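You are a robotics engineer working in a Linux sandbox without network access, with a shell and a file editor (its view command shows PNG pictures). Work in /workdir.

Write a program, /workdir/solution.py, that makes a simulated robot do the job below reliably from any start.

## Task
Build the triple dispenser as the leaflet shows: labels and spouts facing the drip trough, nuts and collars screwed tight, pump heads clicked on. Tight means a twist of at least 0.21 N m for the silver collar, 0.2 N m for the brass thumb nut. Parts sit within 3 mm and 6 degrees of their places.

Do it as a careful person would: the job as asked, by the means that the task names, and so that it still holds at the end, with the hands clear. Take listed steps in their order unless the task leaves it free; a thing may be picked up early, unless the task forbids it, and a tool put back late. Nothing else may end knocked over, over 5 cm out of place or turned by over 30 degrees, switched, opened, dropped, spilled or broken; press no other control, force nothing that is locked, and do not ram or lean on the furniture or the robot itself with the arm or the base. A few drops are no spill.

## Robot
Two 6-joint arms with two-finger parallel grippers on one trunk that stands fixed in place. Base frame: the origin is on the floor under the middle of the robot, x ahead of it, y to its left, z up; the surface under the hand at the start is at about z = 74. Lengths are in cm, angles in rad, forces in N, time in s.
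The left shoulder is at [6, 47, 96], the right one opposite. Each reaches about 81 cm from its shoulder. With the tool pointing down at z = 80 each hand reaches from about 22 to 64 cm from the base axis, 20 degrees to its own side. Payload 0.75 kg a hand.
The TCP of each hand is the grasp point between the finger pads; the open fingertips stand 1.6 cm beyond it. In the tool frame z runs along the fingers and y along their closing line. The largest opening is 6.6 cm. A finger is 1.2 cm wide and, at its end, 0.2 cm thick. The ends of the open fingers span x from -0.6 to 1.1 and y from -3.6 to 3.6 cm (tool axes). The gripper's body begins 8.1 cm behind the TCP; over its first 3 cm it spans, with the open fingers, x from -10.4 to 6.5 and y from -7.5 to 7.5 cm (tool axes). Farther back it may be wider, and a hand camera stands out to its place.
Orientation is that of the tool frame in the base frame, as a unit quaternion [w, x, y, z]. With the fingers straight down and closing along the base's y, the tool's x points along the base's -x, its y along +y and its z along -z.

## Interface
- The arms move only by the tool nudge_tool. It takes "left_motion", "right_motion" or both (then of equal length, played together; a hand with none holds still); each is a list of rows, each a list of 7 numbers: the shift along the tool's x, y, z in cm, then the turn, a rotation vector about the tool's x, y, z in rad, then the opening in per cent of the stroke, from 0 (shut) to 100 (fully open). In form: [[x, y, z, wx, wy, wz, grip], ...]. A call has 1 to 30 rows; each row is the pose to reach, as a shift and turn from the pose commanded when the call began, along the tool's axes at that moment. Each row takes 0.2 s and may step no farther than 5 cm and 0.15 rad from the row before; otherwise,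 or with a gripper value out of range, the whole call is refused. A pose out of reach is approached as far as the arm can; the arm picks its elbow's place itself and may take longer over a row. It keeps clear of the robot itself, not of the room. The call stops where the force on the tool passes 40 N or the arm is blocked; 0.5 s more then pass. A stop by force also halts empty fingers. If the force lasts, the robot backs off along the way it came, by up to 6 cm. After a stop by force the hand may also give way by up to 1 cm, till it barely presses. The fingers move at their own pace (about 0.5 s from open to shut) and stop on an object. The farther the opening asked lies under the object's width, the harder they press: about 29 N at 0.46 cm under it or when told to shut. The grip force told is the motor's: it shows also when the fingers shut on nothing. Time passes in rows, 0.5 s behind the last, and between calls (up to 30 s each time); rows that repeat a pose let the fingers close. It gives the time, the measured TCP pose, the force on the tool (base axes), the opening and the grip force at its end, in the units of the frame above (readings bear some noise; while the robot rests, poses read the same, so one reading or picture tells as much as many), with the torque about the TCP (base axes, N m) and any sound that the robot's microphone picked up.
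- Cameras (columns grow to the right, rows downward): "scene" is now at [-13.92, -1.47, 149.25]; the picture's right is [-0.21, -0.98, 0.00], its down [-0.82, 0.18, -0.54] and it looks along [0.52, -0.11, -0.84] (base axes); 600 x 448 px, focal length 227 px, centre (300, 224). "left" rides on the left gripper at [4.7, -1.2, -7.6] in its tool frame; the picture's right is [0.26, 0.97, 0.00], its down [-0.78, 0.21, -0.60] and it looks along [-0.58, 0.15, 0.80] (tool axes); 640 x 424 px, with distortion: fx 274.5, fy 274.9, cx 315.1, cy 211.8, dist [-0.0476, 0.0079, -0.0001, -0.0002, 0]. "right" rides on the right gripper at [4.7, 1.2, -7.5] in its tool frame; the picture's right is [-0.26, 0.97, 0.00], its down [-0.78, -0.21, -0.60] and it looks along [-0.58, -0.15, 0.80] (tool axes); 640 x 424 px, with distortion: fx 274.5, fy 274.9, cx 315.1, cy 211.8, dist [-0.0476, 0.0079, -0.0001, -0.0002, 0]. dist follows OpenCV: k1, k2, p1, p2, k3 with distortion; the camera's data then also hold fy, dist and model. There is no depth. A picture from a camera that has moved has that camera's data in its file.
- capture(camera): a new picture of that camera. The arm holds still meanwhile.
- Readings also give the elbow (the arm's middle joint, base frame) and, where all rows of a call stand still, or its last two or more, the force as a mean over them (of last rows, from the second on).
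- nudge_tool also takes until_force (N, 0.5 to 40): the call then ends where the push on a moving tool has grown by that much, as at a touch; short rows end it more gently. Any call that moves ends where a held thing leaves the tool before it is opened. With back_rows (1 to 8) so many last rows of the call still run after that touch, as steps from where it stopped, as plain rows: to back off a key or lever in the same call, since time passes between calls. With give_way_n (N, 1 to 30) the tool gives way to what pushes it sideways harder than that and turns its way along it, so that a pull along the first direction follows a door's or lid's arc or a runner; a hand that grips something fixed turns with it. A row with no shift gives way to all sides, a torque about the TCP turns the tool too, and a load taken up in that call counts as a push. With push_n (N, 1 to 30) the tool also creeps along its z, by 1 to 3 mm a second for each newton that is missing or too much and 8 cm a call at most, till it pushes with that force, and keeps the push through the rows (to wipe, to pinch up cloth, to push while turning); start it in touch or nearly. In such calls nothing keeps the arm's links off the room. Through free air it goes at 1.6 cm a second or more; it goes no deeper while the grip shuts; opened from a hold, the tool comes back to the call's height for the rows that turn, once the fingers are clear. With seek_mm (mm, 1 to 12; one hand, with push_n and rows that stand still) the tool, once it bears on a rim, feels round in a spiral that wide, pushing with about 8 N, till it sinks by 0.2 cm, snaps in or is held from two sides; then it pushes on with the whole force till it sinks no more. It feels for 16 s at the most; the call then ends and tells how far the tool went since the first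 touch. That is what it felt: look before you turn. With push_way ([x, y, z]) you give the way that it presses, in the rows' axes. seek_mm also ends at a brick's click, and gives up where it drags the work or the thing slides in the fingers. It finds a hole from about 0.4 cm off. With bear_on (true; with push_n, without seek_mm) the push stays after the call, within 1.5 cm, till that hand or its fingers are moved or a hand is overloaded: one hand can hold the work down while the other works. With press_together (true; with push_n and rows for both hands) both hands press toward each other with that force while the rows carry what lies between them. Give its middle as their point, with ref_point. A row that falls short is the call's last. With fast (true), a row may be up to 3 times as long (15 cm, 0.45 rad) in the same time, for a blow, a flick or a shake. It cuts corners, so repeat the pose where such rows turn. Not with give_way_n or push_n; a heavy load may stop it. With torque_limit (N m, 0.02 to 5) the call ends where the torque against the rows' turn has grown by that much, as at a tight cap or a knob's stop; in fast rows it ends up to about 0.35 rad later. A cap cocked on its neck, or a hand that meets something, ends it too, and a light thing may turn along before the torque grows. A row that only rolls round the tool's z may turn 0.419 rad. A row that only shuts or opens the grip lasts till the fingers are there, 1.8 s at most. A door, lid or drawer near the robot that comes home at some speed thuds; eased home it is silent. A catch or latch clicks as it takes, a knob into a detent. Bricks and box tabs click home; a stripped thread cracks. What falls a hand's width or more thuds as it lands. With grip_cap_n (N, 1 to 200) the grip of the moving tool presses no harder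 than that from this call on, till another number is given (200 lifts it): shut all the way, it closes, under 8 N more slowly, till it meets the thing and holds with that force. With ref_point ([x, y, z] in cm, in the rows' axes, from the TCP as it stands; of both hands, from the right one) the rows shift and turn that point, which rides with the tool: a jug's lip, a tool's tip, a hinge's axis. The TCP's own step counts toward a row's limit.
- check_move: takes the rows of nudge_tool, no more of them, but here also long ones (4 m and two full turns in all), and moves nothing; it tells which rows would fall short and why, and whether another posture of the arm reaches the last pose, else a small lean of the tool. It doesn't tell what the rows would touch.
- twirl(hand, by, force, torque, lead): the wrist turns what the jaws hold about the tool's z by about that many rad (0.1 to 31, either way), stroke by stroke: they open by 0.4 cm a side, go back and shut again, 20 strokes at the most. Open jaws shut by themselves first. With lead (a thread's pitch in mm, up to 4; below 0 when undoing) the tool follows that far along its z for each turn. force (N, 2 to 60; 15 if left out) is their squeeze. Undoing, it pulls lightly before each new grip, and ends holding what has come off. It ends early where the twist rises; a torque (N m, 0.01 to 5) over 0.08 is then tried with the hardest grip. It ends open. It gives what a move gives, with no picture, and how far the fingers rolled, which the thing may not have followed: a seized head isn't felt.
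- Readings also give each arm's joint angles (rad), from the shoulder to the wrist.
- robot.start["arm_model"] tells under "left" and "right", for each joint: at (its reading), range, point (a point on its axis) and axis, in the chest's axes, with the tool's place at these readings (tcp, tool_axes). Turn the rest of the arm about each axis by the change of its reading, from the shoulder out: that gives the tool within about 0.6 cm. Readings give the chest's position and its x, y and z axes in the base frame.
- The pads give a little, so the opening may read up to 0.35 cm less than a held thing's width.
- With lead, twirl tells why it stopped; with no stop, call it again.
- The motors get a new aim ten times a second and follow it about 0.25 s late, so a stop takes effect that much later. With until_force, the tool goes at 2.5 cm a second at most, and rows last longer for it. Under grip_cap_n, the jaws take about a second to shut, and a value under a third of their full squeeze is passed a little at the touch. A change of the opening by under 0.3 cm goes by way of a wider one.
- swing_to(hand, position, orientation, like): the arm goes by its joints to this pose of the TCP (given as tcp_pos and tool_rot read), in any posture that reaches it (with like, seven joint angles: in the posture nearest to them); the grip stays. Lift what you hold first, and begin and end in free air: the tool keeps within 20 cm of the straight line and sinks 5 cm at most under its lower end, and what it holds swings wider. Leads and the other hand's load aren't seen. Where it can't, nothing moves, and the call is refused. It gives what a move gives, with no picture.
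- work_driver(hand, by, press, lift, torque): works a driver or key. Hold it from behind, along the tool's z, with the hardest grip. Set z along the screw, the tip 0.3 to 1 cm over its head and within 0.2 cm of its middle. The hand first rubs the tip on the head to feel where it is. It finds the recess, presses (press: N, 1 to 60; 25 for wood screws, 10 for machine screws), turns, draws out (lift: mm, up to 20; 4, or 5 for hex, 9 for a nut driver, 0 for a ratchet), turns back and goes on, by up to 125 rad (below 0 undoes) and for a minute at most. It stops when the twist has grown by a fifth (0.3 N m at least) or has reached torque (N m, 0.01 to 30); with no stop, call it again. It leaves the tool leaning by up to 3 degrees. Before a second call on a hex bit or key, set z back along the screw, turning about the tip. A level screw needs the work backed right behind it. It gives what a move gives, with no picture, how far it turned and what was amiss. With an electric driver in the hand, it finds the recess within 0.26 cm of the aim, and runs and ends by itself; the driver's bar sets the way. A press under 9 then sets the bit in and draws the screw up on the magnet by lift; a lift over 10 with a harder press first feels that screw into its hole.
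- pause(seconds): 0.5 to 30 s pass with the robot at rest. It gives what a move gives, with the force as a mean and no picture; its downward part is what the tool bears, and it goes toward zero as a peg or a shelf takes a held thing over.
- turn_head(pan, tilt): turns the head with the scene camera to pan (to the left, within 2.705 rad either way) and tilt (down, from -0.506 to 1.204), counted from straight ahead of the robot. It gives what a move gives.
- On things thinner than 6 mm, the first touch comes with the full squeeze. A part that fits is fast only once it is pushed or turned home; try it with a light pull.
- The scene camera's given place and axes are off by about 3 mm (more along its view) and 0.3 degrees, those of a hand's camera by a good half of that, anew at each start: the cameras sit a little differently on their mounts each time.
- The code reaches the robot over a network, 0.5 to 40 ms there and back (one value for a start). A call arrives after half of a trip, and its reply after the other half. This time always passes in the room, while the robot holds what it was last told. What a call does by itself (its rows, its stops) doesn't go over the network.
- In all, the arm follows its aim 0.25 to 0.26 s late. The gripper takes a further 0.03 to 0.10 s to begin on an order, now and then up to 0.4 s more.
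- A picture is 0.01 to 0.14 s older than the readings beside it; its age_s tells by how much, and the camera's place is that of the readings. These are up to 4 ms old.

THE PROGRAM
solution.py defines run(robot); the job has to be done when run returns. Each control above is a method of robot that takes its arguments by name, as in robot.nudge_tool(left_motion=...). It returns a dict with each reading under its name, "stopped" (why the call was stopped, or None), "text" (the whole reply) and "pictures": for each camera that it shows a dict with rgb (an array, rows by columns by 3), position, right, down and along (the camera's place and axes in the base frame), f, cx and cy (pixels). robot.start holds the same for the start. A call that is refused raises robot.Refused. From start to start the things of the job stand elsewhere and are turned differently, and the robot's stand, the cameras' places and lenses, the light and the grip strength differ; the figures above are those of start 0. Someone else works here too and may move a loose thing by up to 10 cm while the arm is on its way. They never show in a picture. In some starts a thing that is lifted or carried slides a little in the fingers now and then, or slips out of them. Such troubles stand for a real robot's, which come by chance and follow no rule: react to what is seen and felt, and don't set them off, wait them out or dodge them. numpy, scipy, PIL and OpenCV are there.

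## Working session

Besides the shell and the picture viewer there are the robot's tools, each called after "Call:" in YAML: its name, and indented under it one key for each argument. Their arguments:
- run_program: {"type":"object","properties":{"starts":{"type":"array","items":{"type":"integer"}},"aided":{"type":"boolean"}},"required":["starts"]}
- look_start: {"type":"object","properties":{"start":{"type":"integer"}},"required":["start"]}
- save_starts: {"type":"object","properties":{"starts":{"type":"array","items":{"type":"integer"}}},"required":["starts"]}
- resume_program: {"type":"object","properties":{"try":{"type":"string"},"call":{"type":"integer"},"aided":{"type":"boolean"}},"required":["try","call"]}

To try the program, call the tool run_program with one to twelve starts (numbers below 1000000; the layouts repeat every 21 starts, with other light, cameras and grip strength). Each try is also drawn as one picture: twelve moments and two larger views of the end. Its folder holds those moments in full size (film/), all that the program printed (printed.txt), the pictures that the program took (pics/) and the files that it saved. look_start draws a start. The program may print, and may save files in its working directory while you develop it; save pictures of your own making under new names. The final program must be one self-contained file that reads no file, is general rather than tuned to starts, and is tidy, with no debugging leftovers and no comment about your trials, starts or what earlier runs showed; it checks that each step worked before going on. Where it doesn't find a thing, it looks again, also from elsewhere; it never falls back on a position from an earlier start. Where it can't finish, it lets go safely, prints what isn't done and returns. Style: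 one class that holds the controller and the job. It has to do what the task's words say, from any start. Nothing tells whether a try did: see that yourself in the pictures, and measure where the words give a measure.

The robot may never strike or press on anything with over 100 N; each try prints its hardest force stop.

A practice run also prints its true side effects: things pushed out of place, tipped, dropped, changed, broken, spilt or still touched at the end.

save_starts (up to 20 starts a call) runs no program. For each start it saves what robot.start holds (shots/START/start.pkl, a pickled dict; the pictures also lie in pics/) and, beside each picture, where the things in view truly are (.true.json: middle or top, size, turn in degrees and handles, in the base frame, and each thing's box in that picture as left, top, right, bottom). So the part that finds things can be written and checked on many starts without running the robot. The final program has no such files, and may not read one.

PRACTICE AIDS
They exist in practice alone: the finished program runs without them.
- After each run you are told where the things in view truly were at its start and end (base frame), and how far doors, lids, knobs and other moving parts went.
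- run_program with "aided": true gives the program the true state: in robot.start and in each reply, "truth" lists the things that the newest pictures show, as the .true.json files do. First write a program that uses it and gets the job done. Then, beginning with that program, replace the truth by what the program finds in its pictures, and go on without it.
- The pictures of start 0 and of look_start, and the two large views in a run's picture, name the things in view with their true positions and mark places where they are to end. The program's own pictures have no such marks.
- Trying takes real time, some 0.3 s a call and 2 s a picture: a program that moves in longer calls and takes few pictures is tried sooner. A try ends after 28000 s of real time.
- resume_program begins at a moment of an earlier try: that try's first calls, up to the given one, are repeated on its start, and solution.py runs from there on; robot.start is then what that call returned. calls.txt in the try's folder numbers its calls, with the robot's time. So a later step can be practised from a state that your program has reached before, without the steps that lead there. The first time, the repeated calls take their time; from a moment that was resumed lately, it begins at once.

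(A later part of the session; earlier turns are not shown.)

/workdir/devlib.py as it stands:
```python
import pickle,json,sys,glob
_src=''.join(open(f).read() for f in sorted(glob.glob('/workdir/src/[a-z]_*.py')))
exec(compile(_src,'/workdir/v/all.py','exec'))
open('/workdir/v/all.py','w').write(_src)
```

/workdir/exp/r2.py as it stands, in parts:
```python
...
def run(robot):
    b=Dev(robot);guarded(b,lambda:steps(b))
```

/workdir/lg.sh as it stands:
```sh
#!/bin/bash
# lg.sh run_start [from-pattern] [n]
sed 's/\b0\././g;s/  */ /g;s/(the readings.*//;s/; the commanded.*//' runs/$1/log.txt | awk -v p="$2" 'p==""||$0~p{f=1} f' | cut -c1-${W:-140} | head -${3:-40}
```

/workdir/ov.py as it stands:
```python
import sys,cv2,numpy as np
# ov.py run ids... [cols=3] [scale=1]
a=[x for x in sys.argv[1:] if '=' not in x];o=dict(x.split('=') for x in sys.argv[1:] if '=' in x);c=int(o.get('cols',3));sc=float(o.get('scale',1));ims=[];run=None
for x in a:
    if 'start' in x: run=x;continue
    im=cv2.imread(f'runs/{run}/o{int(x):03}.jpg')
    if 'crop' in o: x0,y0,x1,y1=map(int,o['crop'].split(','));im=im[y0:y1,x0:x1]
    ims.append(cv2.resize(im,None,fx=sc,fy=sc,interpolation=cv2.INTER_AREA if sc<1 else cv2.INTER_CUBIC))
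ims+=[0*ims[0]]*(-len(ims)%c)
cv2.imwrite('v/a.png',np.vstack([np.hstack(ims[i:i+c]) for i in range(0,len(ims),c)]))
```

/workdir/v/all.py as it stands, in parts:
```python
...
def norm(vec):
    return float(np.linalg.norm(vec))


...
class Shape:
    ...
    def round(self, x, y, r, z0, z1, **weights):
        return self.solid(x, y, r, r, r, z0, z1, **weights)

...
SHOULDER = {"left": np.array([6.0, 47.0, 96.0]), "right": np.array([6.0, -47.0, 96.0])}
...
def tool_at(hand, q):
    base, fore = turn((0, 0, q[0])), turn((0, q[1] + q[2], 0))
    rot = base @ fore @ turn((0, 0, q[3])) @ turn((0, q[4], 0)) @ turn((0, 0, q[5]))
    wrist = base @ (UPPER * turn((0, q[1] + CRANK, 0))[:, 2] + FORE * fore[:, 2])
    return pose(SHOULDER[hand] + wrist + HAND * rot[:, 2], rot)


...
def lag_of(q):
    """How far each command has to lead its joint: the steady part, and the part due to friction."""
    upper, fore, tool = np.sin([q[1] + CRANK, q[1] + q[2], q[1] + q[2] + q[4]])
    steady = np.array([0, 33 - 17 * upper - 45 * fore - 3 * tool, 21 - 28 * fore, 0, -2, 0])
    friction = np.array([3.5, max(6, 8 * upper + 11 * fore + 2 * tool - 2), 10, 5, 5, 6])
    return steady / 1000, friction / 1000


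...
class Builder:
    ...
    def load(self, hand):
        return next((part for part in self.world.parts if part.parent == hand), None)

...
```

```bash
cd /workdir; W=200 ./lg.sh 013_start17 "fit pump" 130 | grep -v "look#.*True.*rack.*in " | cut -c1-210
```

```text
 94 c52 == fit pump
 94 c52 grasp pump right 7 [58.5 -28.5 75.2]
 97 c54 look#18 r pump True [.6 .3 .1] rack [.7 .2 .0]0 
 100 c56 look#19 r pump True [.6 .3 .1] rack [.7 .2 .0]0 
 106 c61 TROUBLE the pump was not caught
 106 c61 == fit pump
 106 c61 grasp pump right 7 [58.6 -28.5 75.2]
 108 c63 look#20 r pump True [.5 .4 .2] rack [.7 .2 .0]0 
 110 c65 look#21 r pump True [.5 .4 .1] rack [.7 .2 .0]0 
 114 c68 width 1.24
 137 c91 aligned [.16 -.00 10.01][.1 -1.0 .0]
 139 c92 lower 8.65 [.47 .43 9.44][.8 -1.0 -.0]
 144 c93 wiggle [.45 .37 9.45][1.2 -1.0 -.0]
 164 c118 aligned [-.05 .05 9.69][-.2 .2 -.0]
 165 c119 lower 8.65 [.19 .21 9.68][.7 -1.0 -.0]
 171 c120 wiggle [.48 .38 9.61][.9 -1.3 -.0]
 184 c137 aligned [.02 .03 10.23][-.6 .8 -.0]
 186 c138 lower 8.65 [.44 .51 9.61][1.1 -1.0 -.0]
 192 c139 wiggle [.43 .33 9.66][.8 -1.4 -.0]
 192 c140 TROUBLE the pump does not go in
 192 c140 == fit pump
 205 c155 aligned [-.00 .02 10.18][-.0 .2 .0]
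 208 c156 lower 8.65 [-.10 -.12 8.60][-.3 .2 -.0]
 210 c157 lower 3.25 [-.19 .12 3.09][-.0 .2 .0]
 228 c179 aligned [-.01 .03 3.04][-.4 .5 -.0]
 230 c180 lower 1.65 [.03 .00 1.46][-.1 -.0 -.0]
 231 c181 lower .70 [.10 .09 .92][.1 -.2 -.0]
 233 c182 lower -.70 [.59 .74 .71][1.2 -1.6 -.0]
 238 c183 wiggle [.24 .18 -.84][.3 -.5 -.0]
 242 c186 == screw collar
 242 c186 grasp collar right 0 [50.1 -30.3 74.0]
 246 c188 look#37 r collar True [.7 .2 -.0] rack [.7 .2 -.0]0 
 248 c190 look#38 r collar True [.7 .2 -.0] rack [.7 .2 -.0]0 
 252 c194 width 3.26
 258 c197 lower 5.45 [.03 .15 5.68][.3 -.3 .0]
 263 c203 aligned [-.01 .00 5.13][.2 -.3 -.0]
 263 c203 == over
 266 c204 lower 3.85 [.18 .18 3.82][.3 -.3 .0]
 278 c219 aligned [.02 .00 3.55][-.4 .5 .0]
 278 c219 == over
 280 c220 lower 2.20 [.28 .11 2.16][.3 -.5 -.0]
 287 c230 aligned [-.01 .04 1.90][.0 .7 -.0]
 287 c230 == over
 290 c231 lower .70 [.50 .12 1.33][.6 -1.0 -.0]
 296 c232 wiggle [.50 .25 1.32][.8 -.9 .0]
 297 c233 lower .42 [.53 .26 1.19][.8 -1.0 .0]
 297 c234 rest [.58 .26 1.24][-.7 1.3 .0] [([46.1, -15.9, 88.2], [87.1, 89.3], 63.0)]
 297 c234 == rests
 321 c236 ! twirl the grip shut on nothing heard: thud
 321 c236 TEXT {'hand': 'right', 'by': 6.28, 'force': 15, 'torque': .3, 'lead': 2.0} ['heard: thud', 'fingers rolled: 2.618', 'strokes: 2', 'stopped: the grip shut on nothing']
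 321 c237 twirled [.24 -.42 1.49][4.1 -1.1 -.1] [] .0 [.64 .57 1.30 -.00 1.27 1.64]
 326 c241 == head
 326 c241 grasp head right 14 [51.6 -42.5 74.0]
 337 c244 look#49 r head True [.6 .2 -.0]-1 rack [.7 .2 .0]0 
 339 c246 look#50 r head True [.5 .3 -.0]-1 rack [.7 .2 .0]0 
 347 c254 width 2.22
 357 c260 aligned [-.01 .06 1.23][.0 -.6 -.3]
 357 c260 == over
 359 c261 lower .20 [-.04 .04 .23][-.1 .0 .0]
 359 c261 F [1.4 1.1 .8]
 361 c262 ! nudge_tool None heard: snap
 361 c262 lower -.40 [.07 .11 -.16][.2 -.2 -.2]
 361 c262 F [.3 .5 3.6]
 362 c263 lower -1.00 [-.00 .22 -.21][.6 -.2 -.2]
 362 c263 F [2.8 1.9 15.3]
 363 c264 lower -1.60 [.04 .30 -.23][.8 -.5 -.2]
 363 c264 F [-.4 -.5 19.5]
 365 c265 lower -2.20 [.22 .45 -.27][1.3 -1.3 -.1]
 365 c265 F [-1.2 -1.5 24.3]
 368 c266 lower -2.80 [.36 .49 -.45][1.6 -1.6 -.3]
 368 c266 F [-.1 -1.3 27.1]
 371 c267 lower -3.40 [.30 .33 -1.35][1.3 -1.2 -.6]
 371 c267 F [-1.5 -2.4 21.3]
 371 c268 rest [.47 .18 -1.77][.6 -1.8 -.3] [([44.3, -15.8, 90.8], [89.7, 91.9], -97.0)]
 376 c272 look#54 r None True None rack [.7 .2 .0]0 
 376 c272 [([43.9, -15.9, 90.7], [89.7, 91.8], -97.0)]
 376 c272 == fit sleeve
 376 c272 grasp sleeve left 0 [44.8 30.3 74.0]
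 380 c274 look#55 l sleeve True [.6 .4 -.0] rack [.7 .2 .0]0 
 382 c276 look#56 l sleeve True [.5 .4 -.0] rack [.7 .2 .0]0 
 386 c280 width 2.06
 405 c288 down sleeve [27.6 9.4 74.0]
 405 c288 grasp sleeve right 7 [27.6 9.4 74.0]
 413 c291 look#58 r sleeve True [.6 .2 .0] rack [.7 .2 .0]0 
 416 c293 look#59 r sleeve True [.6 .2 .0] rack [.7 .2 .0]0 
 418 c294 width 2.09
 428 c301 aligned [-.01 -.02 10.69][-.0 .3 -.0]
 430 c302 lower 9.50 [-.01 -.07 9.48][.1 -.2 .0]
 434 c303 lower .70 [-.10 -.01 .55][.1 .1 -.0]
 436 c304 lower -.70 [.14 .05 -.01][.1 -.4 .0]
 440 c307 == screw nut
 440 c307 grasp nut left 0 [34.2 20.4 74.0]
 444 c309 look#62 l nut True - rack [.7 .2 .0]0 
 446 c311 look#63 l nut True - rack [.7 .2 .0]0 
 453 c318 width 2.41
 468 c326 down nut [27.7 11.7 74.0]
 468 c326 grasp nut left 0 [27.7 11.7 74.0]
 470 c328 look#65 l nut True - rack [.7 .2 .0]0 
 472 c330 look#66 l nut True - rack [.7 .2 .0]0 
```

View /workdir/runs/013_start0/film.png

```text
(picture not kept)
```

```bash
cd /workdir; for s in 0 16; do W=300 ./lg.sh 013_start$s "fit pump" 400 | grep -v "look#\|== over\|== fit\| F \[" | awk '/== head/{h=1} /== screw nut/{h=0} !h' | sed "s/{'hand': 'right', //;s/'force': 15, 'torque': .3, 'lead': 2.0}//" | cut -c1-190; done
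```

```text
 99 c53 grasp pump right 0 [55.7 -35.7 75.2]
 114 c63 TROUBLE the pump was not caught
 114 c63 grasp pump right 0 [55.8 -35.7 75.2]
 119 c68 width 1.23
 129 c75 aligned [.05 -.00 9.88][.1 -.1 .0]
 131 c76 lower 8.65 [.22 -.16 8.76][-.2 -.4 -.0]
 134 c77 lower 3.25 [.14 -.03 3.40][-.0 -.1 -.0]
 149 c97 aligned [.02 -.04 3.26][.1 .2 .0]
 151 c98 lower 1.65 [.02 -.03 1.71][-.1 .1 -.0]
 152 c99 lower .70 [.03 .03 .85][-.1 .1 -.0]
 154 c100 lower -.70 [.42 .18 .05][.4 -.7 .0]
 158 c103 == screw collar
 158 c103 grasp collar right 0 [44.7 -39.4 74.0]
 168 c111 width 3.17
 174 c114 lower 5.45 [.19 .09 5.61][.5 -.4 .0]
 181 c124 aligned [.03 .02 4.98][-.4 -1.2 -.0]
 184 c125 lower 3.85 [.01 .05 4.00][.2 -.4 .0]
 187 c130 aligned [.04 .03 3.73][-.1 .4 .0]
 190 c131 lower 2.20 [.06 -.07 2.09][-.1 .1 -.0]
 195 c138 aligned [-.01 -.02 1.81][-.4 1.0 .0]
 197 c139 lower .70 [-.04 -.05 .94][-.1 -.1 -.0]
 199 c140 lower .04 [.16 .10 .90][.4 -.6 .0]
 199 c141 rest [.12 .09 .90][-.3 -.1 -.0] []
 199 c141 == rests
 238 c143 TEXT 'by': 6.28,  ['fingers rolled: 6.283', 'strokes: 5']
 238 c144 twirled [.17 -.25 .88][.0 -.5 -.0] [] 4.93 [.60 .50 1.44 .02 1.14 .07]
 281 c145 TEXT 'by': 6.28,  ['fingers rolled: 6.283', 'strokes: 4']
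 281 c146 twirled [.22 -.12 .97][-.0 -.7 -.0] [] 6.61 [.60 .50 1.44 .02 1.14 .06]
 321 c147 ! twirl the grip shut on nothing
 321 c147 TEXT 'by': 12.5,  ['fingers rolled: 1.1', 'strokes: 2', 'stopped: the grip shut on nothing']
 321 c148 twirled [.31 -.12 .58][.3 -1.2 .0] [] .0 [.60 .50 1.45 .01 1.11 .30]
 435 c228 == screw nut
 435 c228 grasp nut right 0 [28.0 6.5 74.0]
 445 c235 width 2.43
 456 c243 aligned [.02 .03 1.85][.5 -.2 .0]
 459 c244 lower .40 [.02 .08 .79][.2 -.3 .0]
 460 c245 lower -.11 [.07 .09 .69][.3 -.6 .0]
 460 c246 rest [.10 .12 .70][.8 -.7 .0] []
 460 c246 == rests
 481 c248 TEXT 'by': 6.28,  ['fingers rolled: 6.283', 'strokes: 3']
 481 c249 twirled [-.29 -.03 .58][-.7 .1 -.0] [] 3.82 [.51 .44 1.59 .01 1.11 2.64]
 509 c250 TEXT 'by': 6.28,  ['fingers rolled: 6.283', 'strokes: 3']
 509 c251 twirled [-.54 -.21 .22][-1.1 .7 .0] [] 3.82 [.51 .45 1.59 .01 1.11 2.62]
 559 c252 TEXT 'by': 12.5,  ['fingers rolled: 12.497', 'strokes: 5']
 559 c253 twirled [-.91 -.12 -.53][-1.5 1.0 .0] [] 3.88 [.51 .45 1.61 .01 1.10 2.55]
 646 c254 TEXT 'by': 12.5,  ['fingers rolled: 12.497', 'strokes: 5']
 646 c255 twirled [-1.60 -.61 -2.55][-.9 1.6 .0] [] 6.6 [.50 .47 1.66 .03 1.03 2.44]
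 711 c256 TEXT 'by': 12.5,  ['fingers rolled: 12.497', 'strokes: 5']
 711 c257 twirled [-1.33 -.05 -3.25][-.5 1.5 .0] [] 6.59 [.51 .49 1.65 .03 1.02 2.34]
 716 c261 == end
 133 c82 grasp pump right 7 [58.2 -29.9 75.2]
 146 c91 TROUBLE the pump was not caught
 146 c91 grasp pump right 7 [58.2 -29.9 75.3]
 157 c101 TROUBLE the pump was not caught
 157 c101 grasp pump right 7 [58.2 -29.8 75.3]
 168 c111 TROUBLE the pump was not caught
 168 c111 grasp pump right 7 [58.2 -29.8 75.4]
 179 c121 TROUBLE the pump was not caught
 179 c121 grasp pump right 7 [58.2 -29.7 75.4]
 188 c129 TROUBLE the pump was not caught
 188 c129 grasp pump right 7 [58.3 -29.8 75.4]
 195 c135 width 1.24
 212 c151 aligned [.05 .01 10.05][-.1 .1 .0]
 215 c152 lower 8.65 [.13 .03 8.64][.2 -.4 -.0]
 218 c153 lower 3.25 [.04 .23 3.25][.4 -.1 -.0]
 237 c178 aligned [.15 .12 3.06][.4 -.4 -.0]
 239 c179 lower 1.65 [-.08 -.03 1.56][.0 .1 .0]
 240 c180 lower .70 [-.02 -.12 .47][-.2 .2 .0]
 241 c181 lower -.70 [.41 .11 -.08][.3 -.6 -.0]
 245 c184 == screw collar
 245 c184 grasp collar right 0 [37.6 -33.7 74.0]
 257 c194 width 3.2
 263 c197 lower 5.45 [.13 .31 5.80][.6 -.4 .0]
 267 c203 aligned [.00 .01 5.52][.2 -.9 -.0]
 270 c204 lower 3.85 [-.02 .11 3.94][.1 -.2 -.0]
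 273 c208 aligned [-.02 -.00 3.66][-.5 -.3 -.0]
 276 c209 lower 2.20 [-.06 .03 2.12][.0 .2 .0]
 279 c213 aligned [.01 .02 2.00][-.3 .2 .0]
 282 c214 lower .70 [.03 .01 .96][-.0 -.1 -.0]
 283 c215 lower .06 [.13 .14 .77][.4 -.5 -.0]
 283 c216 rest [.10 .13 .87][-.4 .7 .0] [([43.4, -19.3, 87.8], [86.9, 88.7], -140.0)]
 283 c216 == rests
 313 c218 TEXT 'by': 6.28,  ['fingers rolled: 6.283', 'strokes: 4']
 313 c219 twirled [.31 -.04 .51][.2 .2 -.0] [([43.4, -19.5, 87.4], [86.5, 88.3], -139.0)] 4.92 [.63 .46 1.53 .01 1.11 -.07]
 342 c220 TEXT 'by': 6.28,  ['fingers rolled: 6.283', 'strokes: 4']
 342 c221 twirled [.33 -.21 .24][.4 .1 -.0] [([43.3, -19.4, 87.0], [86.1, 87.9], -137.0)] 5.01 [.63 .46 1.54 .02 1.10 -.10]
 366 c222 ! twirl the grip shut on nothing
 366 c222 TEXT 'by': 12.5,  ['fingers rolled: .681', 'strokes: 1', 'stopped: the grip shut on nothing']
 366 c223 twirled [.43 .04 .54][.3 .1 -.0] [] .01 [.63 .46 1.53 .01 1.11 -.12]
 490 c310 == screw nut
 490 c310 grasp nut left 7 [58.7 14.7 74.0]
 499 c316 width 2.47
 516 c324 down nut [27.6 6.6 74.0]
 516 c324 grasp nut right 0 [27.6 6.6 74.0]
 530 c331 width 2.5
 555 c355 aligned [.01 -.05 2.07][.2 -.1 -.0]
 557 c356 lower .40 [-.01 -.00 .74][.0 -.0 .0]
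 558 c357 lower -.16 [.05 .10 .23][.3 -.3 .0]
 558 c358 rest [.19 .06 .53][1.0 -.9 -.0] []
 558 c358 == rests
 587 c360 TEXT 'by': 6.28,  ['fingers rolled: 6.283', 'strokes: 4']
 587 c361 twirled [.10 -.12 .54][1.3 -1.1 -.0] [] 3.66 [.55 .36 1.74 -.01 1.01 -.37]
 622 c362 TEXT 'by': 6.28,  ['fingers rolled: 6.283', 'strokes: 4']
 622 c363 twirled [-.17 -.18 -.66][1.3 -1.6 .0] [] 5.85 [.56 .36 1.77 -.02 .96 -.38]
 679 c364 TEXT 'by': 12.5,  ['fingers rolled: 12.497', 'strokes: 6']
 679 c365 twirled [-.26 -.10 -1.67][1.5 -2.1 .0] [] 5.38 [.56 .38 1.80 -.02 .92 -.47]
 719 c366 TEXT 'by': 12.5,  ['fingers rolled: 12.497', 'strokes: 5']
 719 c367 twirled [-.46 -.21 -1.88][-.7 -2.4 .0] [] 3.29 [.56 .37 1.81 -.03 .91 2.59]
 767 c368 TEXT 'by': 12.5,  ['fingers rolled: 12.497', 'strokes: 5']
 767 c369 twirled [-.48 -.26 -1.97][-.8 -2.5 .0] [] 3.33 [.56 .37 1.81 -.04 .91 2.51]
 772 c373 == end
```

```bash
cd /workdir; W=300 ./lg.sh 013_start17 "fit pump" 400 | grep "look#" | head -20 | cut -c1-100; python3 ov.py 013_start17 19 21 22 34 36 46 cols=3
```

```text
 97 c54 look#18 r pump True [.6 .3 .1] rack [.7 .2 .0]0 
 100 c56 look#19 r pump True [.6 .3 .1] rack [.7 .2 .0]0 
 108 c63 look#20 r pump True [.5 .4 .2] rack [.7 .2 .0]0 
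 110 c65 look#21 r pump True [.5 .4 .1] rack [.7 .2 .0]0 
 119 c71 look#22 r pump True [1.1 .7 -.1] rack [.7 .2 -.0]0 in [.10 .02 1.02] 
 126 c78 look#23 r pump True [.9 .4 .0] rack [.7 .2 -.0]0 in [.11 .02 .97] 
 131 c85 look#24 r pump True [1.0 .4 .1] rack [.7 .2 .0]0 in [.15 .03 .94] 
 145 c95 look#25 r pump True [1.0 .6 .2] rack [.7 .2 .0]0 in [.16 .05 .80] 
 151 c103 look#26 r pump True [1.1 .6 .2] rack [.7 .2 -.0]0 in [.20 .03 .73] 
 157 c110 look#27 r pump True [1.1 .5 .2] rack [.7 .2 -.0]0 in [.17 .05 .74] 
 172 c122 look#28 r pump True [1.2 .6 .3] rack [.7 .2 -.0]0 in [.22 .04 .69] 
 179 c131 look#29 r pump True [1.0 .5 .3] rack [.7 .2 -.0]0 in [.19 .06 .69] 
 182 c135 look#30 r pump True [1.0 .5 .2] rack [.7 .2 -.0]0 in [.16 .06 .71] 
 194 c142 look#31 r pump True [1.3 .6 .3] rack [.7 .2 -.0]0 in [.18 .05 .72] 
 200 c150 look#32 r pump True [1.3 .6 .3] rack [.7 .2 -.0]0 in [.19 .04 .70] 
 205 c155 look#33 r pump True [1.2 .6 .3] rack [.7 .2 -.0]0 in [.18 .04 .73] 
 210 c158 look#34 r pump True [1.9 1.1 .2] rack [.7 .2 -.0]0 in [.14 .05 .60] 
 216 c165 look#35 r pump True [1.5 .7 .2] rack [.7 .2 -.0]0 in [.14 .06 .48] 
 223 c173 look#36 r pump True [1.6 .9 .5] rack [.7 .2 -.0]0 in [.18 .07 .44] 
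 246 c188 look#37 r collar True [.7 .2 -.0] rack [.7 .2 -.0]0 
```

View /workdir/v/a.png

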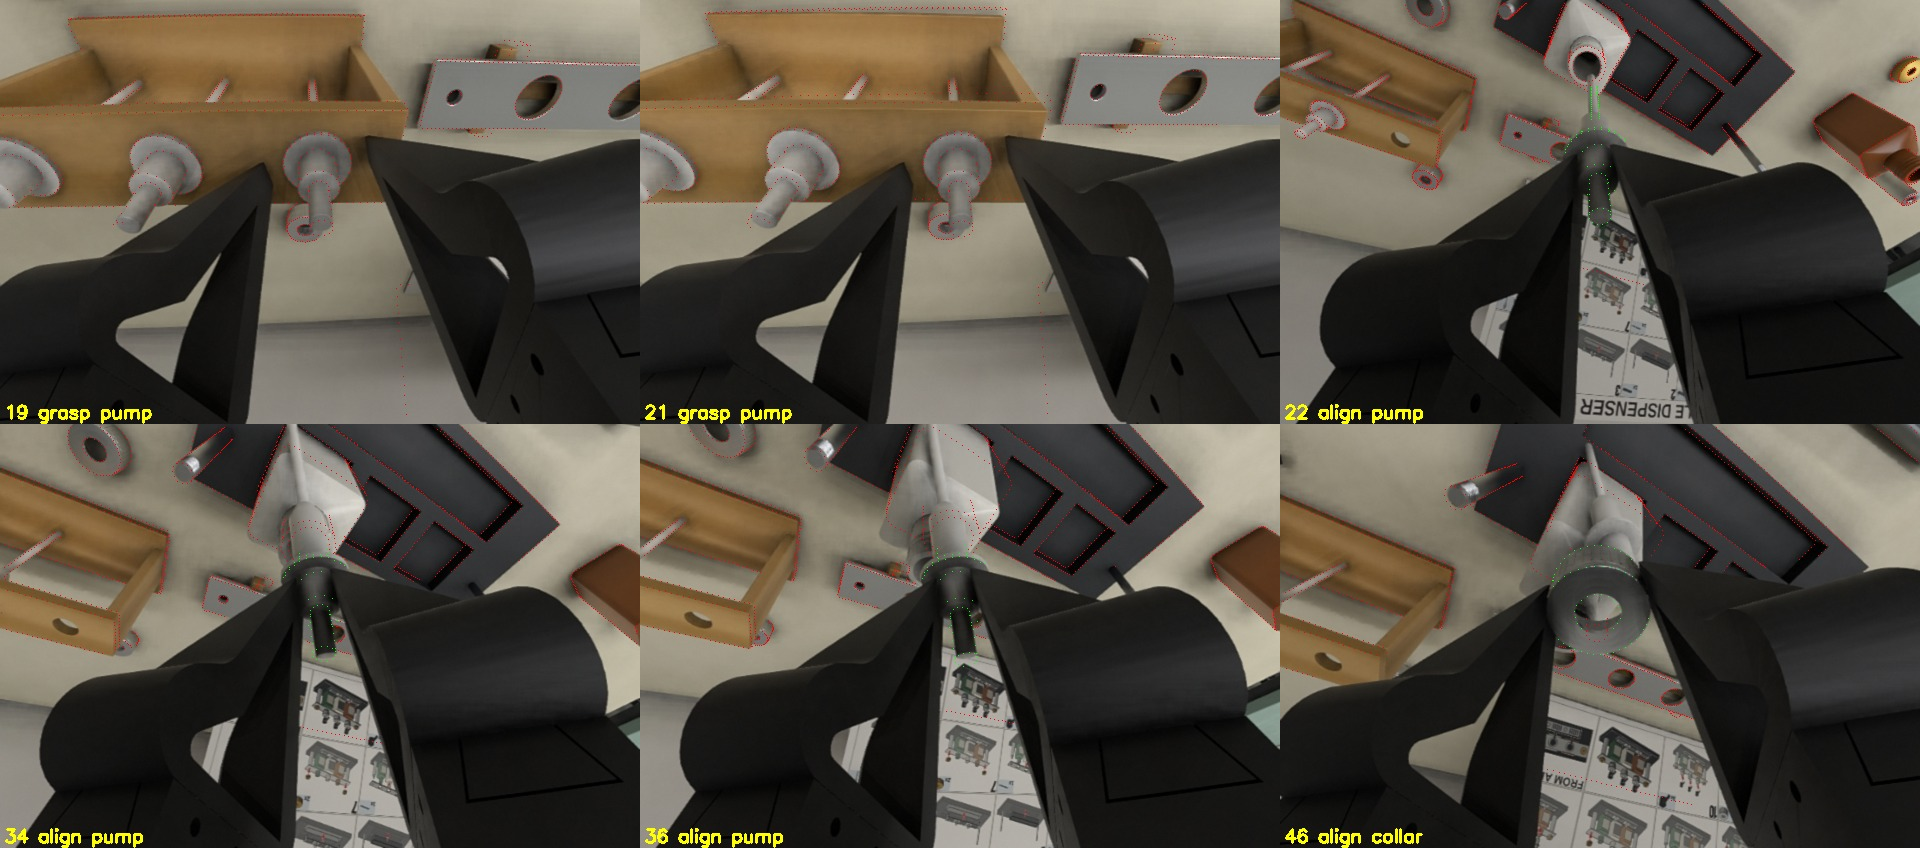

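```bash
cd /workdir; grep -h -B6 -A4 "left the tool" runs/011_start11/log.txt | sed 's/\b0\././g' | cut -c1-200 | head -14; grep -l "left the tool\|slid" runs/01[1-3]*/log.txt; W=300 ./lg.sh 013_start17 "down nut" 60 | cut -c1-110 | grep -v "look#" | head -24; python3 - <<'E'
import pickle,glob,numpy as np
for d in ('013_start0','013_start16','013_start17'):
    f=sorted(glob.glob(f'/workdir/runs/{d}/state*.pkl'))[0];print(pickle.load(open(f,'rb'))['table'].round(1).tolist())
E
ls v | head -50 | tr '\n' ' '
```

```text
runs/011_start4/log.txt
 468 c326 down nut [27.7 11.7 74.0]
 468 c326 grasp nut left 0 [27.7 11.7 74.0]
 479 c337 width 2.44
 489 c344 down nut [27.5 9.4 74.0]
 489 c344 grasp nut right 7 [27.5 9.4 74.0]
 504 c352 width 2.51
 513 c356 ! nudge_tool stopped in row 8 (right hand): the force on the tool passed its limit at 50 N 
 516 c359 down nut [27.2 -25.8 74.0]
 516 c359 TROUBLE the nut cannot be brought to its place
 516 c359 grasp nut right 0 [27.2 -25.8 74.0]
 528 c368 width 2.45
 534 c371 lower 2.00 [.27 .23 2.41][.7 -.5 -.0]
 539 c377 aligned [-.00 -.01 1.71][.5 .1 .0]
 539 c377 == over
 542 c378 lower .40 [.14 .11 .66][.3 -.3 -.0]
 543 c379 lower -.24 [.15 .11 .57][.4 -.8 -.0]
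 543 c380 rest [.12 .12 .62][.9 -1.0 -.0] []
 543 c380 == rests
 567 c382 ! twirl the grip shut on nothing heard: thud, thud, thud
 567 c382 TEXT {'hand': 'right', 'by': 6.28, 'force': 15, 'torque': .3, 'lead': 2.0} ['heard: thud, thud, thud
 567 c383 twirled [.12 -.22 .90][.3 -2.2 .0] [] .73 [.56 .48 1.51 -.01 1.18 1.30]
 572 c387 == end
[[23.200000762939453, 56.0], [23.700000762939453, -75.5999984741211], [96.5, -75.30000305175781], [96.0, 56.29999923706055]]
[[21.5, 55.20000076293945], [22.299999237060547, -76.0999984741211], [93.80000305175781, -75.69999694824219], [93.0, 55.70000076293945]]
[[22.100000381469727, -69.69999694824219], [94.0999984741211, -69.9000015258789], [94.5999984741211, 61.79999923706055], [22.600000381469727, 62.099998474121094]]
a.png all.py b.png err0.pkl err1.pkl err10.pkl err12.pkl err14.pkl err15.pkl err3.pkl err6.pkl faces0.pkl faces1.pkl faces10.pkl faces12.pkl faces14.pkl faces15.pkl faces3.pkl faces6.pkl o1 o1.txt o2.txt s0.png s1.png s10.png s12.png s14.png s15.png s3.png s6.png sheet.png 
```

```bash
cd /workdir; grep -h "look#.*pump" runs/013_start16/log.txt | head -12 | sed 's/\b0\././g'| cut -c1-90; python3 - <<'E'
import cv2,glob,numpy as np
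fs=sorted(glob.glob('/workdir/runs/013_start16/pics/*.png'));print(len(fs),fs[:3])
E
python3 ov.py 013_start16 23 31 33 cols=3
```

```text
  137 c84    look#22 r pump True [-.6 -.1 .1] rack [-.4 .1 .0]0 
  140 c86    look#23 r pump True [-.6 -.1 .2] rack [-.4 .1 .0]0 
  147 c93    look#24 r pump True [-.4 -.4 .2] rack [-.4 .0 .0]0 
  150 c95    look#25 r pump True [-.4 -.4 .2] rack [-.4 .0 .0]0 
  158 c103    look#26 r pump True [-.5 -.3 .2] rack [-.4 .0 .0]0 
  161 c105    look#27 r pump True [-.5 -.4 .3] rack [-.4 .0 .0]0 
  169 c113    look#28 r pump True [-.5 -.3 .3] rack [-.4 .0 .0]0 
  172 c115    look#29 r pump True [-.5 -.3 .3] rack [-.4 .0 .0]0 
  180 c123    look#30 r pump True [-.4 -.4 .3] rack [-.4 .0 .0]0 
  182 c125    look#31 r pump True [-.4 -.4 .3] rack [-.4 .0 .0]0 
  190 c131    look#32 r pump True [-.4 -.5 .3] rack [-.4 .0 .0]0 
  192 c133    look#33 r pump True [-.4 -.5 .3] rack [-.4 .0 .0]0 
84 ['/workdir/runs/013_start16/pics/000_left.png', '/workdir/runs/013_start16/pics/000_right.png', '/workdir/runs/013_start16/pics/000_scene.png']
```

View /workdir/v/a.png

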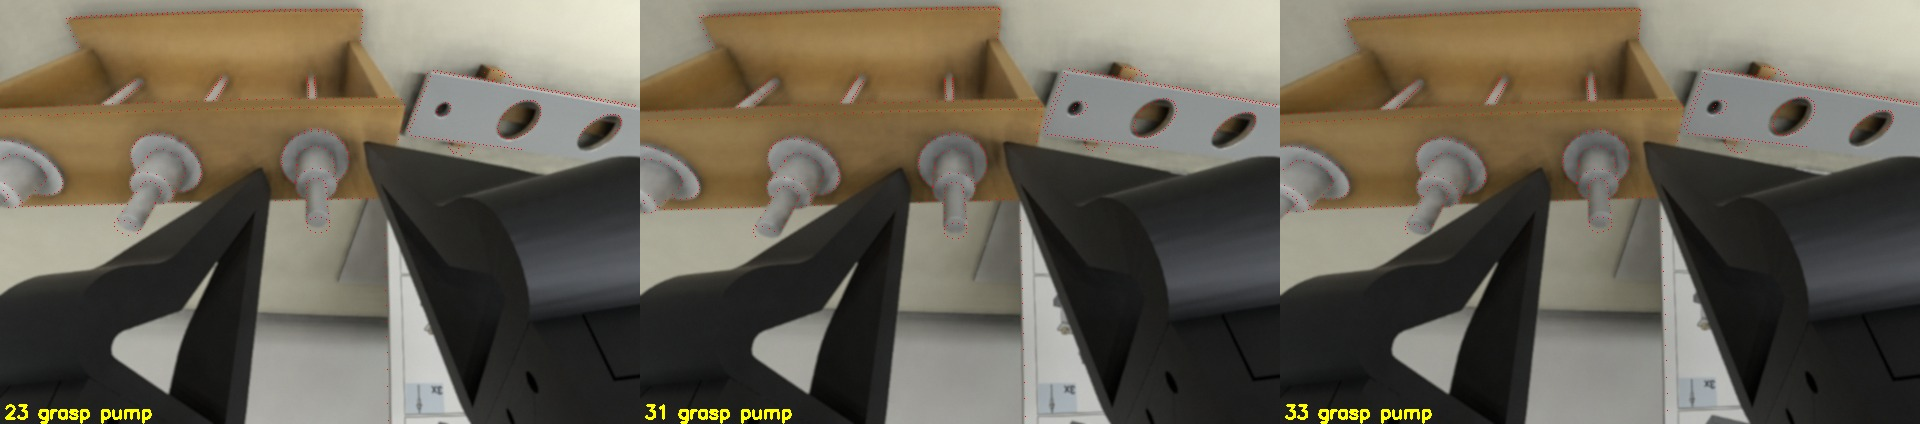

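```bash
cd /workdir; cat ov.py; python3 - <<'E'
import cv2,glob,numpy as np
rows=[]
for s in (0,16):
    fs=sorted(glob.glob(f'/workdir/runs/013_start{s}/pics/*.png'))[-6:]
    rows.append(np.hstack([cv2.resize(cv2.imread(f)[60:300,200:440],None,fx=1.25,fy=1.25,interpolation=cv2.INTER_CUBIC) for f in fs]))
cv2.imwrite('/workdir/v/a.png',np.clip(255*(np.vstack(rows)/255.)**.7,0,255).astype(np.uint8))
E
```

```text
import sys,cv2,numpy as np
# ov.py run ids... [cols=3] [scale=1]
a=[x for x in sys.argv[1:] if '=' not in x];o=dict(x.split('=') for x in sys.argv[1:] if '=' in x);c=int(o.get('cols',3));sc=float(o.get('scale',1));ims=[];run=None
for x in a:
    if 'start' in x: run=x;continue
    im=cv2.imread(f'runs/{run}/o{int(x):03}.jpg')
    if 'crop' in o: x0,y0,x1,y1=map(int,o['crop'].split(','));im=im[y0:y1,x0:x1]
    ims.append(cv2.resize(im,None,fx=sc,fy=sc,interpolation=cv2.INTER_AREA if sc<1 else cv2.INTER_CUBIC))
ims+=[0*ims[0]]*(-len(ims)%c)
cv2.imwrite('v/a.png',np.vstack([np.hstack(ims[i:i+c]) for i in range(0,len(ims),c)]))
```

View /workdir/v/a.png

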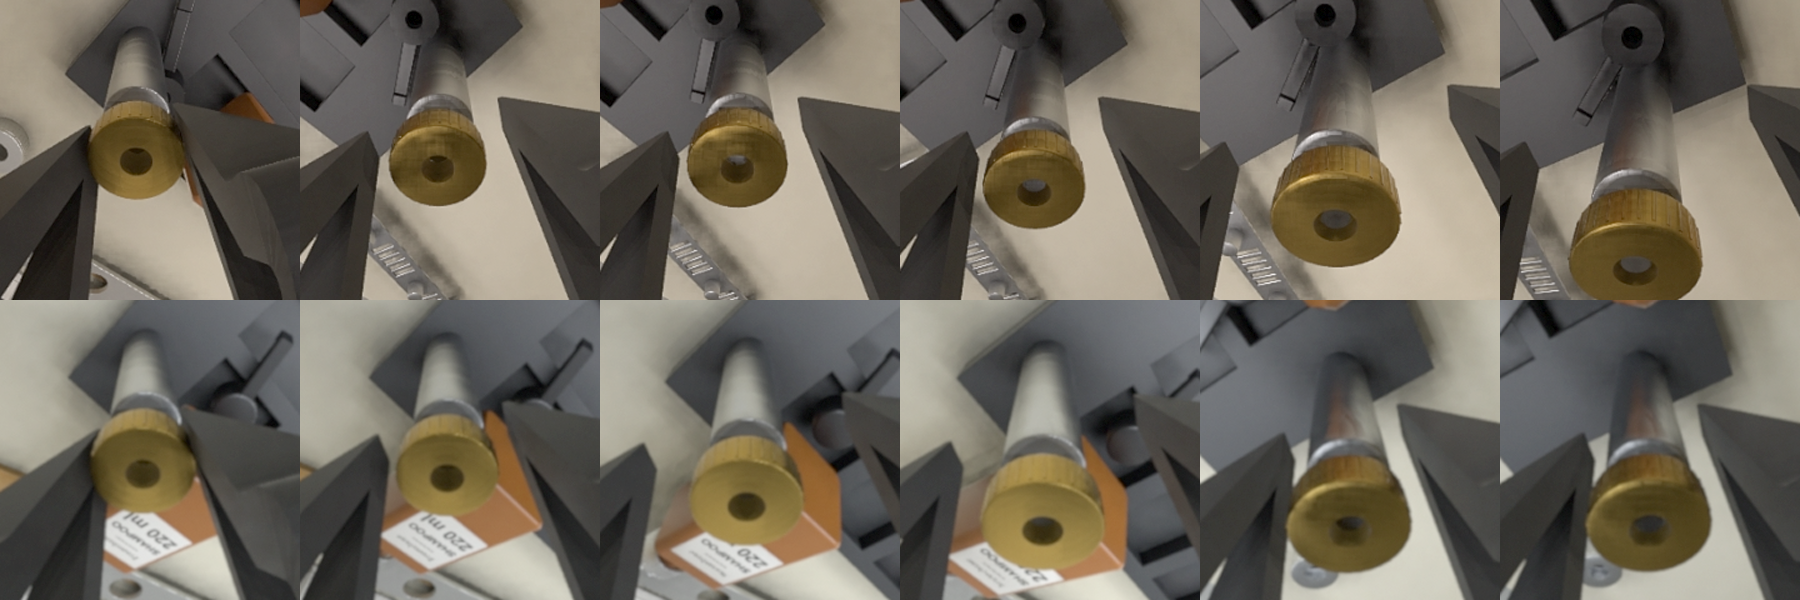

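```bash
cd /workdir; cat > t22.py <<'E'
from devlib import *
rows=[]
for d in ('012_start11','013_start0','013_start16','013_start17'):
    P=pickle.load(open(f'runs/{d}/plays.pkl','rb'));bad=False
    for p in P:
        fn=p['fn']
        if p['stop']: break
        if p['aims'][-1] is None or p['a0'] is None: continue
        if 'probe_screw' in fn[-2:] : break
        if any(x in fn for x in('lower','wiggle','relax','set_grip','release')) or fn[-3]=='set_down': continue
        if d=='012_start11' : continue
        a=p['aims'][-1];q=p['q'];st,fr=lag_of(q);A=[p['a0']]+p['aims']
        last=np.zeros(6);run=np.zeros(6)
        for j in range(6):
            dd=np.diff([x[j] for x in A]);k=len(dd)-1
            while k>0 and abs(dd[k])<1e-5:k-=1
            last[j]=dd[k];s=np.sign(dd[k])
            while k>=0 and dd[k]*s>=0: run[j]+=dd[k];k-=1
        rows.append(dict(d=d,h=p['h'],lag=a-q-st,fr=fr,last=last,run=run,dq=q-p['q0'],n=len(p['aims']),q=q,fn=fn[-3],load=p['load'],lag0=p['a0']-p['q0']-lag_of(p['q0'])[0]))
print(len(rows))
pickle.dump(rows,open('v/servo.pkl','wb'))
for j in range(6):
    out=f'J{j+1} '
    for lo,hi in((3,12),(12,30),(30,100),(100,9000)):
        for s in(1,-1):
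            v=[r['lag'][j]*1e3 for r in rows if lo<s*r['dq'][j]*1e3<hi and s*r['run'][j]>0]
            out+=f"{np.median(v):5.1f}±{1.48*np.median(np.abs(v-np.median(v))):3.1f}({len(v):2}) " if len(v)>2 else '      -       '
        out+='|'
    print(out)
E
python3 t22.py
```

```text
354
J1   1.3±1.2( 8)  -1.5±0.3(12) |      -        -0.1±4.8( 3) |      -             -       |  1.9±2.6(26)  -1.1±2.1(27) |
J2  13.6±3.9(12) -13.2±1.9(18) | 19.1±2.0( 5) -12.9±5.8( 5) | 17.4±5.2(18) -15.0±1.9(12) | 18.1±4.1(18)  -7.3±3.5(32) |
J3   2.0±4.8(20) -11.5±3.0(13) |  0.9±10.9( 6)  -9.3±2.8( 6) |  2.3±5.5(17)  -7.5±5.8(13) |  5.0±5.9(35) -12.2±5.0(19) |
J4   1.0±2.6(65)  -0.7±2.7(61) |  0.5±1.3(10)  -2.0±2.8(10) |  2.9±2.6(10)  -1.6±3.5( 7) |  3.7±0.0( 3)       -       |
J5   4.1±4.2(45)   0.2±2.2(46) |  2.6±2.4(20)   3.4±5.5(16) |  5.5±4.7(15)   0.4±3.5(18) |  7.2±4.9(15)   0.9±4.2(16) |
J6   1.1±2.3(36)   0.4±2.5(43) | -0.0±3.6(11)   0.8±6.1( 7) |  4.1±2.1( 5)  -0.1±0.5( 5) |  3.1±4.4(23)  -4.0±6.0(23) |
```

```bash
cd /workdir; grep -h " ! " runs/011_start{4,9,11}/log.txt | cut -c1-420 | sed 's/\b0\././g' | sort -k3 -u | head -8; grep -h -B4 -A5 "left the tool" runs/011_start4/log.txt | sed 's/\b0\././g;s/(the readings.*//' | cut -c1-130 | head -12; python3 -c "
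import json;print(list(json.load(open('runs/013_start0/pics/000_left.json')).keys()))"
```

```text
  232 c132   ! nudge_tool stopped in row 15 (left hand): the arm was blocked; the commanded pose is now the measured one
  229 c131   ! nudge_tool stopped in row 17 (left hand): the arm was blocked; the commanded pose is now the measured one
  710 c486   ! nudge_tool stopped in row 2 (right hand): the force on the tool passed its limit at 44 N (the readings are from after the stop); the commanded pose is now the measured one
  733 c506   ! nudge_tool stopped in row 3 (right hand): the force on the tool passed its limit at 42 N (the readings are from after the stop); the commanded pose is now the measured one
  740 c513   ! nudge_tool stopped in row 4 (right hand): the force on the tool passed its limit at 46 N (the readings are from after the stop); the commanded pose is now the measured one
  739 c512   ! nudge_tool stopped in row 5 (right hand): the force on the tool passed its limit at 42 N (the readings are from after the stop); the commanded pose is now the measured one
  771 c543   ! nudge_tool stopped in row 7 (right hand): the force on the tool passed its limit at 46 N (the readings are from after the stop); the commanded pose is now the measured one
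  146 c81   ! nudge_tool stopped in row 8 (right hand): the force on the tool passed its limit at 43 N (the readings are from after the stop); the commanded pose is now the measured one
  254 c146 grasp grid right 0 [39.9 -42.8 74.0]
  264 c149    look#33 r grid True [.1 -.2 -.0]-0 rack [.3 -.2 .0]-0 
  267 c151    look#34 r grid True [.1 -.2 -.0]-0 rack [.3 -.2 .0]-0 
  271 c155   width 1.13
  275 c157   ! nudge_tool stopped in row 8 (right hand): the held thing left the tool; the commanded pose is now the measured one
  275 c157 TROUBLE the right arm was stopped: stopped in row 8 (right hand): the held thing left the tool; the commanded pose is n
  275 c157 seek grid
  284 c161   found [44.0 -44.5 74.0] [.1 -.3 -.0]1
  284 c161 == fit grid
  284 c161 grasp grid right 0 [44.0 -44.5 74.0]
  288 c163    look#37 r grid True [.2 -.2 -.0]0 rack [.3 -.2 .0]-0 
['position', 'right', 'down', 'along', 'f', 'cx', 'cy', 'fy', 'dist', 'model', 'age_s']
```

```bash
cd /workdir; cat > t23.py <<'E'
from devlib import *
f=lambda v,n=1:' '.join(f'{x:.{n}f}' for x in v)
for d,lo,hi in (('013_start17',352,358),('012_start11',516,519)):
    for p in pickle.load(open(f'runs/{d}/plays.pkl','rb')):
        if lo<=p['n']<=hi:
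            h=p['h'];print(p['n'],p['fn'][-3],len(p['aims']),'from',f(tool_at(h,p['q0'])[:3,3]),'aimz',f([tool_at(h,a)[2,3] for a in p['aims']][-9:]),'to',f(tool_at(h,p['q'])[:3,3]),'F',f(p['f']),bool(p['stop']))
P=pickle.load(open('runs/013_start16/plays.pkl','rb'))
for p in P:
    if p['fn'][-3] in('set_down','lower') and p['n']<330:
        h=p['h'];a=p['aims'][-1];q=p['q'];st,fr=lag_of(q);print(p['n'],p['fn'][-3],p['load'],'r %.0f'%norm(tool_at(h,q)[:2,3]-SHOULDER[h][:2]),'dz %.2f'%(tool_at(h,a-st)[2,3]-tool_at(h,q)[2,3]),'F',f(p['f']))
E
python3 t23.py
```

```text
352 grasp 3 from 27.4 8.4 75.5 aimz 76.2 76.2 76.2 to 27.4 8.4 75.5 F 1.6 2.0 4.9 False
353 rise 5 from 27.4 8.4 75.5 aimz 78.6 79.4 80.8 81.6 82.1 to 27.4 8.6 79.1 F 1.2 3.7 -2.3 False
354 travel 16 from 27.4 8.6 79.1 aimz 84.7 84.5 84.3 84.1 84.0 83.0 79.7 78.0 77.1 to 26.9 -26.7 77.0 F 0.7 0.9 0.9 False
356 set_down 8 from 26.9 -26.7 77.0 aimz 77.1 76.7 76.4 76.1 75.9 75.6 75.3 75.1 to 26.7 -26.7 75.8 F -0.5 0.1 5.2 True
357 set_down 2 from 26.7 -26.7 75.8 aimz 75.7 75.7 to 26.7 -26.7 75.8 F 1.6 1.0 -2.7 False
358 set_down 3 from 26.7 -26.7 75.8 aimz 75.7 75.7 75.7 to 26.7 -26.8 75.9 F 0.3 -0.1 -0.8 False
517 grasp 7 from 35.6 42.8 79.7 aimz 78.8 78.3 77.7 77.1 76.4 75.8 75.3 to 37.3 42.5 79.2 F -0.8 0.3 5.9 True
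519 settle 7 from 37.3 42.5 79.2 aimz 78.3 77.8 77.2 76.7 76.2 75.7 75.3 to 38.0 42.3 79.2 F -1.3 0.1 6.0 True
44 set_down shampoo r 46 dz -1.33 F -1.2 1.7 14.8
45 set_down shampoo r 46 dz -0.03 F 1.3 -2.4 4.7
46 set_down shampoo r 46 dz -0.03 F -0.1 -0.8 0.7
78 lower shampoo r 47 dz -0.55 F 0.2 0.2 1.7
79 lower shampoo r 47 dz -1.37 F -2.0 -2.2 13.5
152 lower pump r 47 dz -0.67 F 1.7 1.0 1.2
153 lower pump r 47 dz -0.73 F 0.3 0.5 1.7
179 lower pump r 47 dz -0.75 F 0.0 0.3 2.0
180 lower pump r 47 dz -0.61 F 0.8 0.8 1.1
181 lower pump r 47 dz -1.48 F 0.3 -1.4 11.1
197 lower collar r 47 dz -0.81 F 0.3 1.4 1.5
204 lower collar r 47 dz -0.76 F 0.7 1.3 2.1
209 lower collar r 47 dz -0.68 F 0.6 0.4 1.5
214 lower collar r 47 dz -1.01 F -0.3 0.3 8.7
215 lower collar r 47 dz -1.48 F -0.8 -0.7 14.8
247 lower head r 47 dz -0.89 F 1.2 0.2 1.3
248 lower head r 47 dz -0.80 F 0.8 0.9 1.8
249 lower head r 47 dz -0.72 F 1.5 0.4 2.2
250 lower head r 47 dz -0.76 F 0.3 1.1 1.7
251 lower head r 47 dz -0.66 F 0.6 1.1 1.1
252 lower head r 47 dz -0.83 F 1.1 0.1 2.1
253 lower head r 47 dz -0.83 F -0.4 0.3 0.5
273 set_down sleeve r 46 dz -1.33 F -2.2 2.3 13.6
274 set_down sleeve r 46 dz -0.01 F 1.6 -4.7 1.1
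275 set_down sleeve r 46 dz -0.01 F 0.1 0.7 0.4
305 lower sleeve r 43 dz -0.61 F 0.1 -1.1 1.6
306 lower sleeve r 43 dz -0.46 F 1.6 0.4 0.4
307 lower sleeve r 43 dz -1.04 F -0.8 -1.3 12.6
321 set_down nut r 46 dz -0.85 F -5.4 9.0 19.2
322 set_down nut r 46 dz 0.01 F 3.1 -6.6 4.3
323 set_down nut r 46 dz -0.05 F -1.0 1.5 0.3
```

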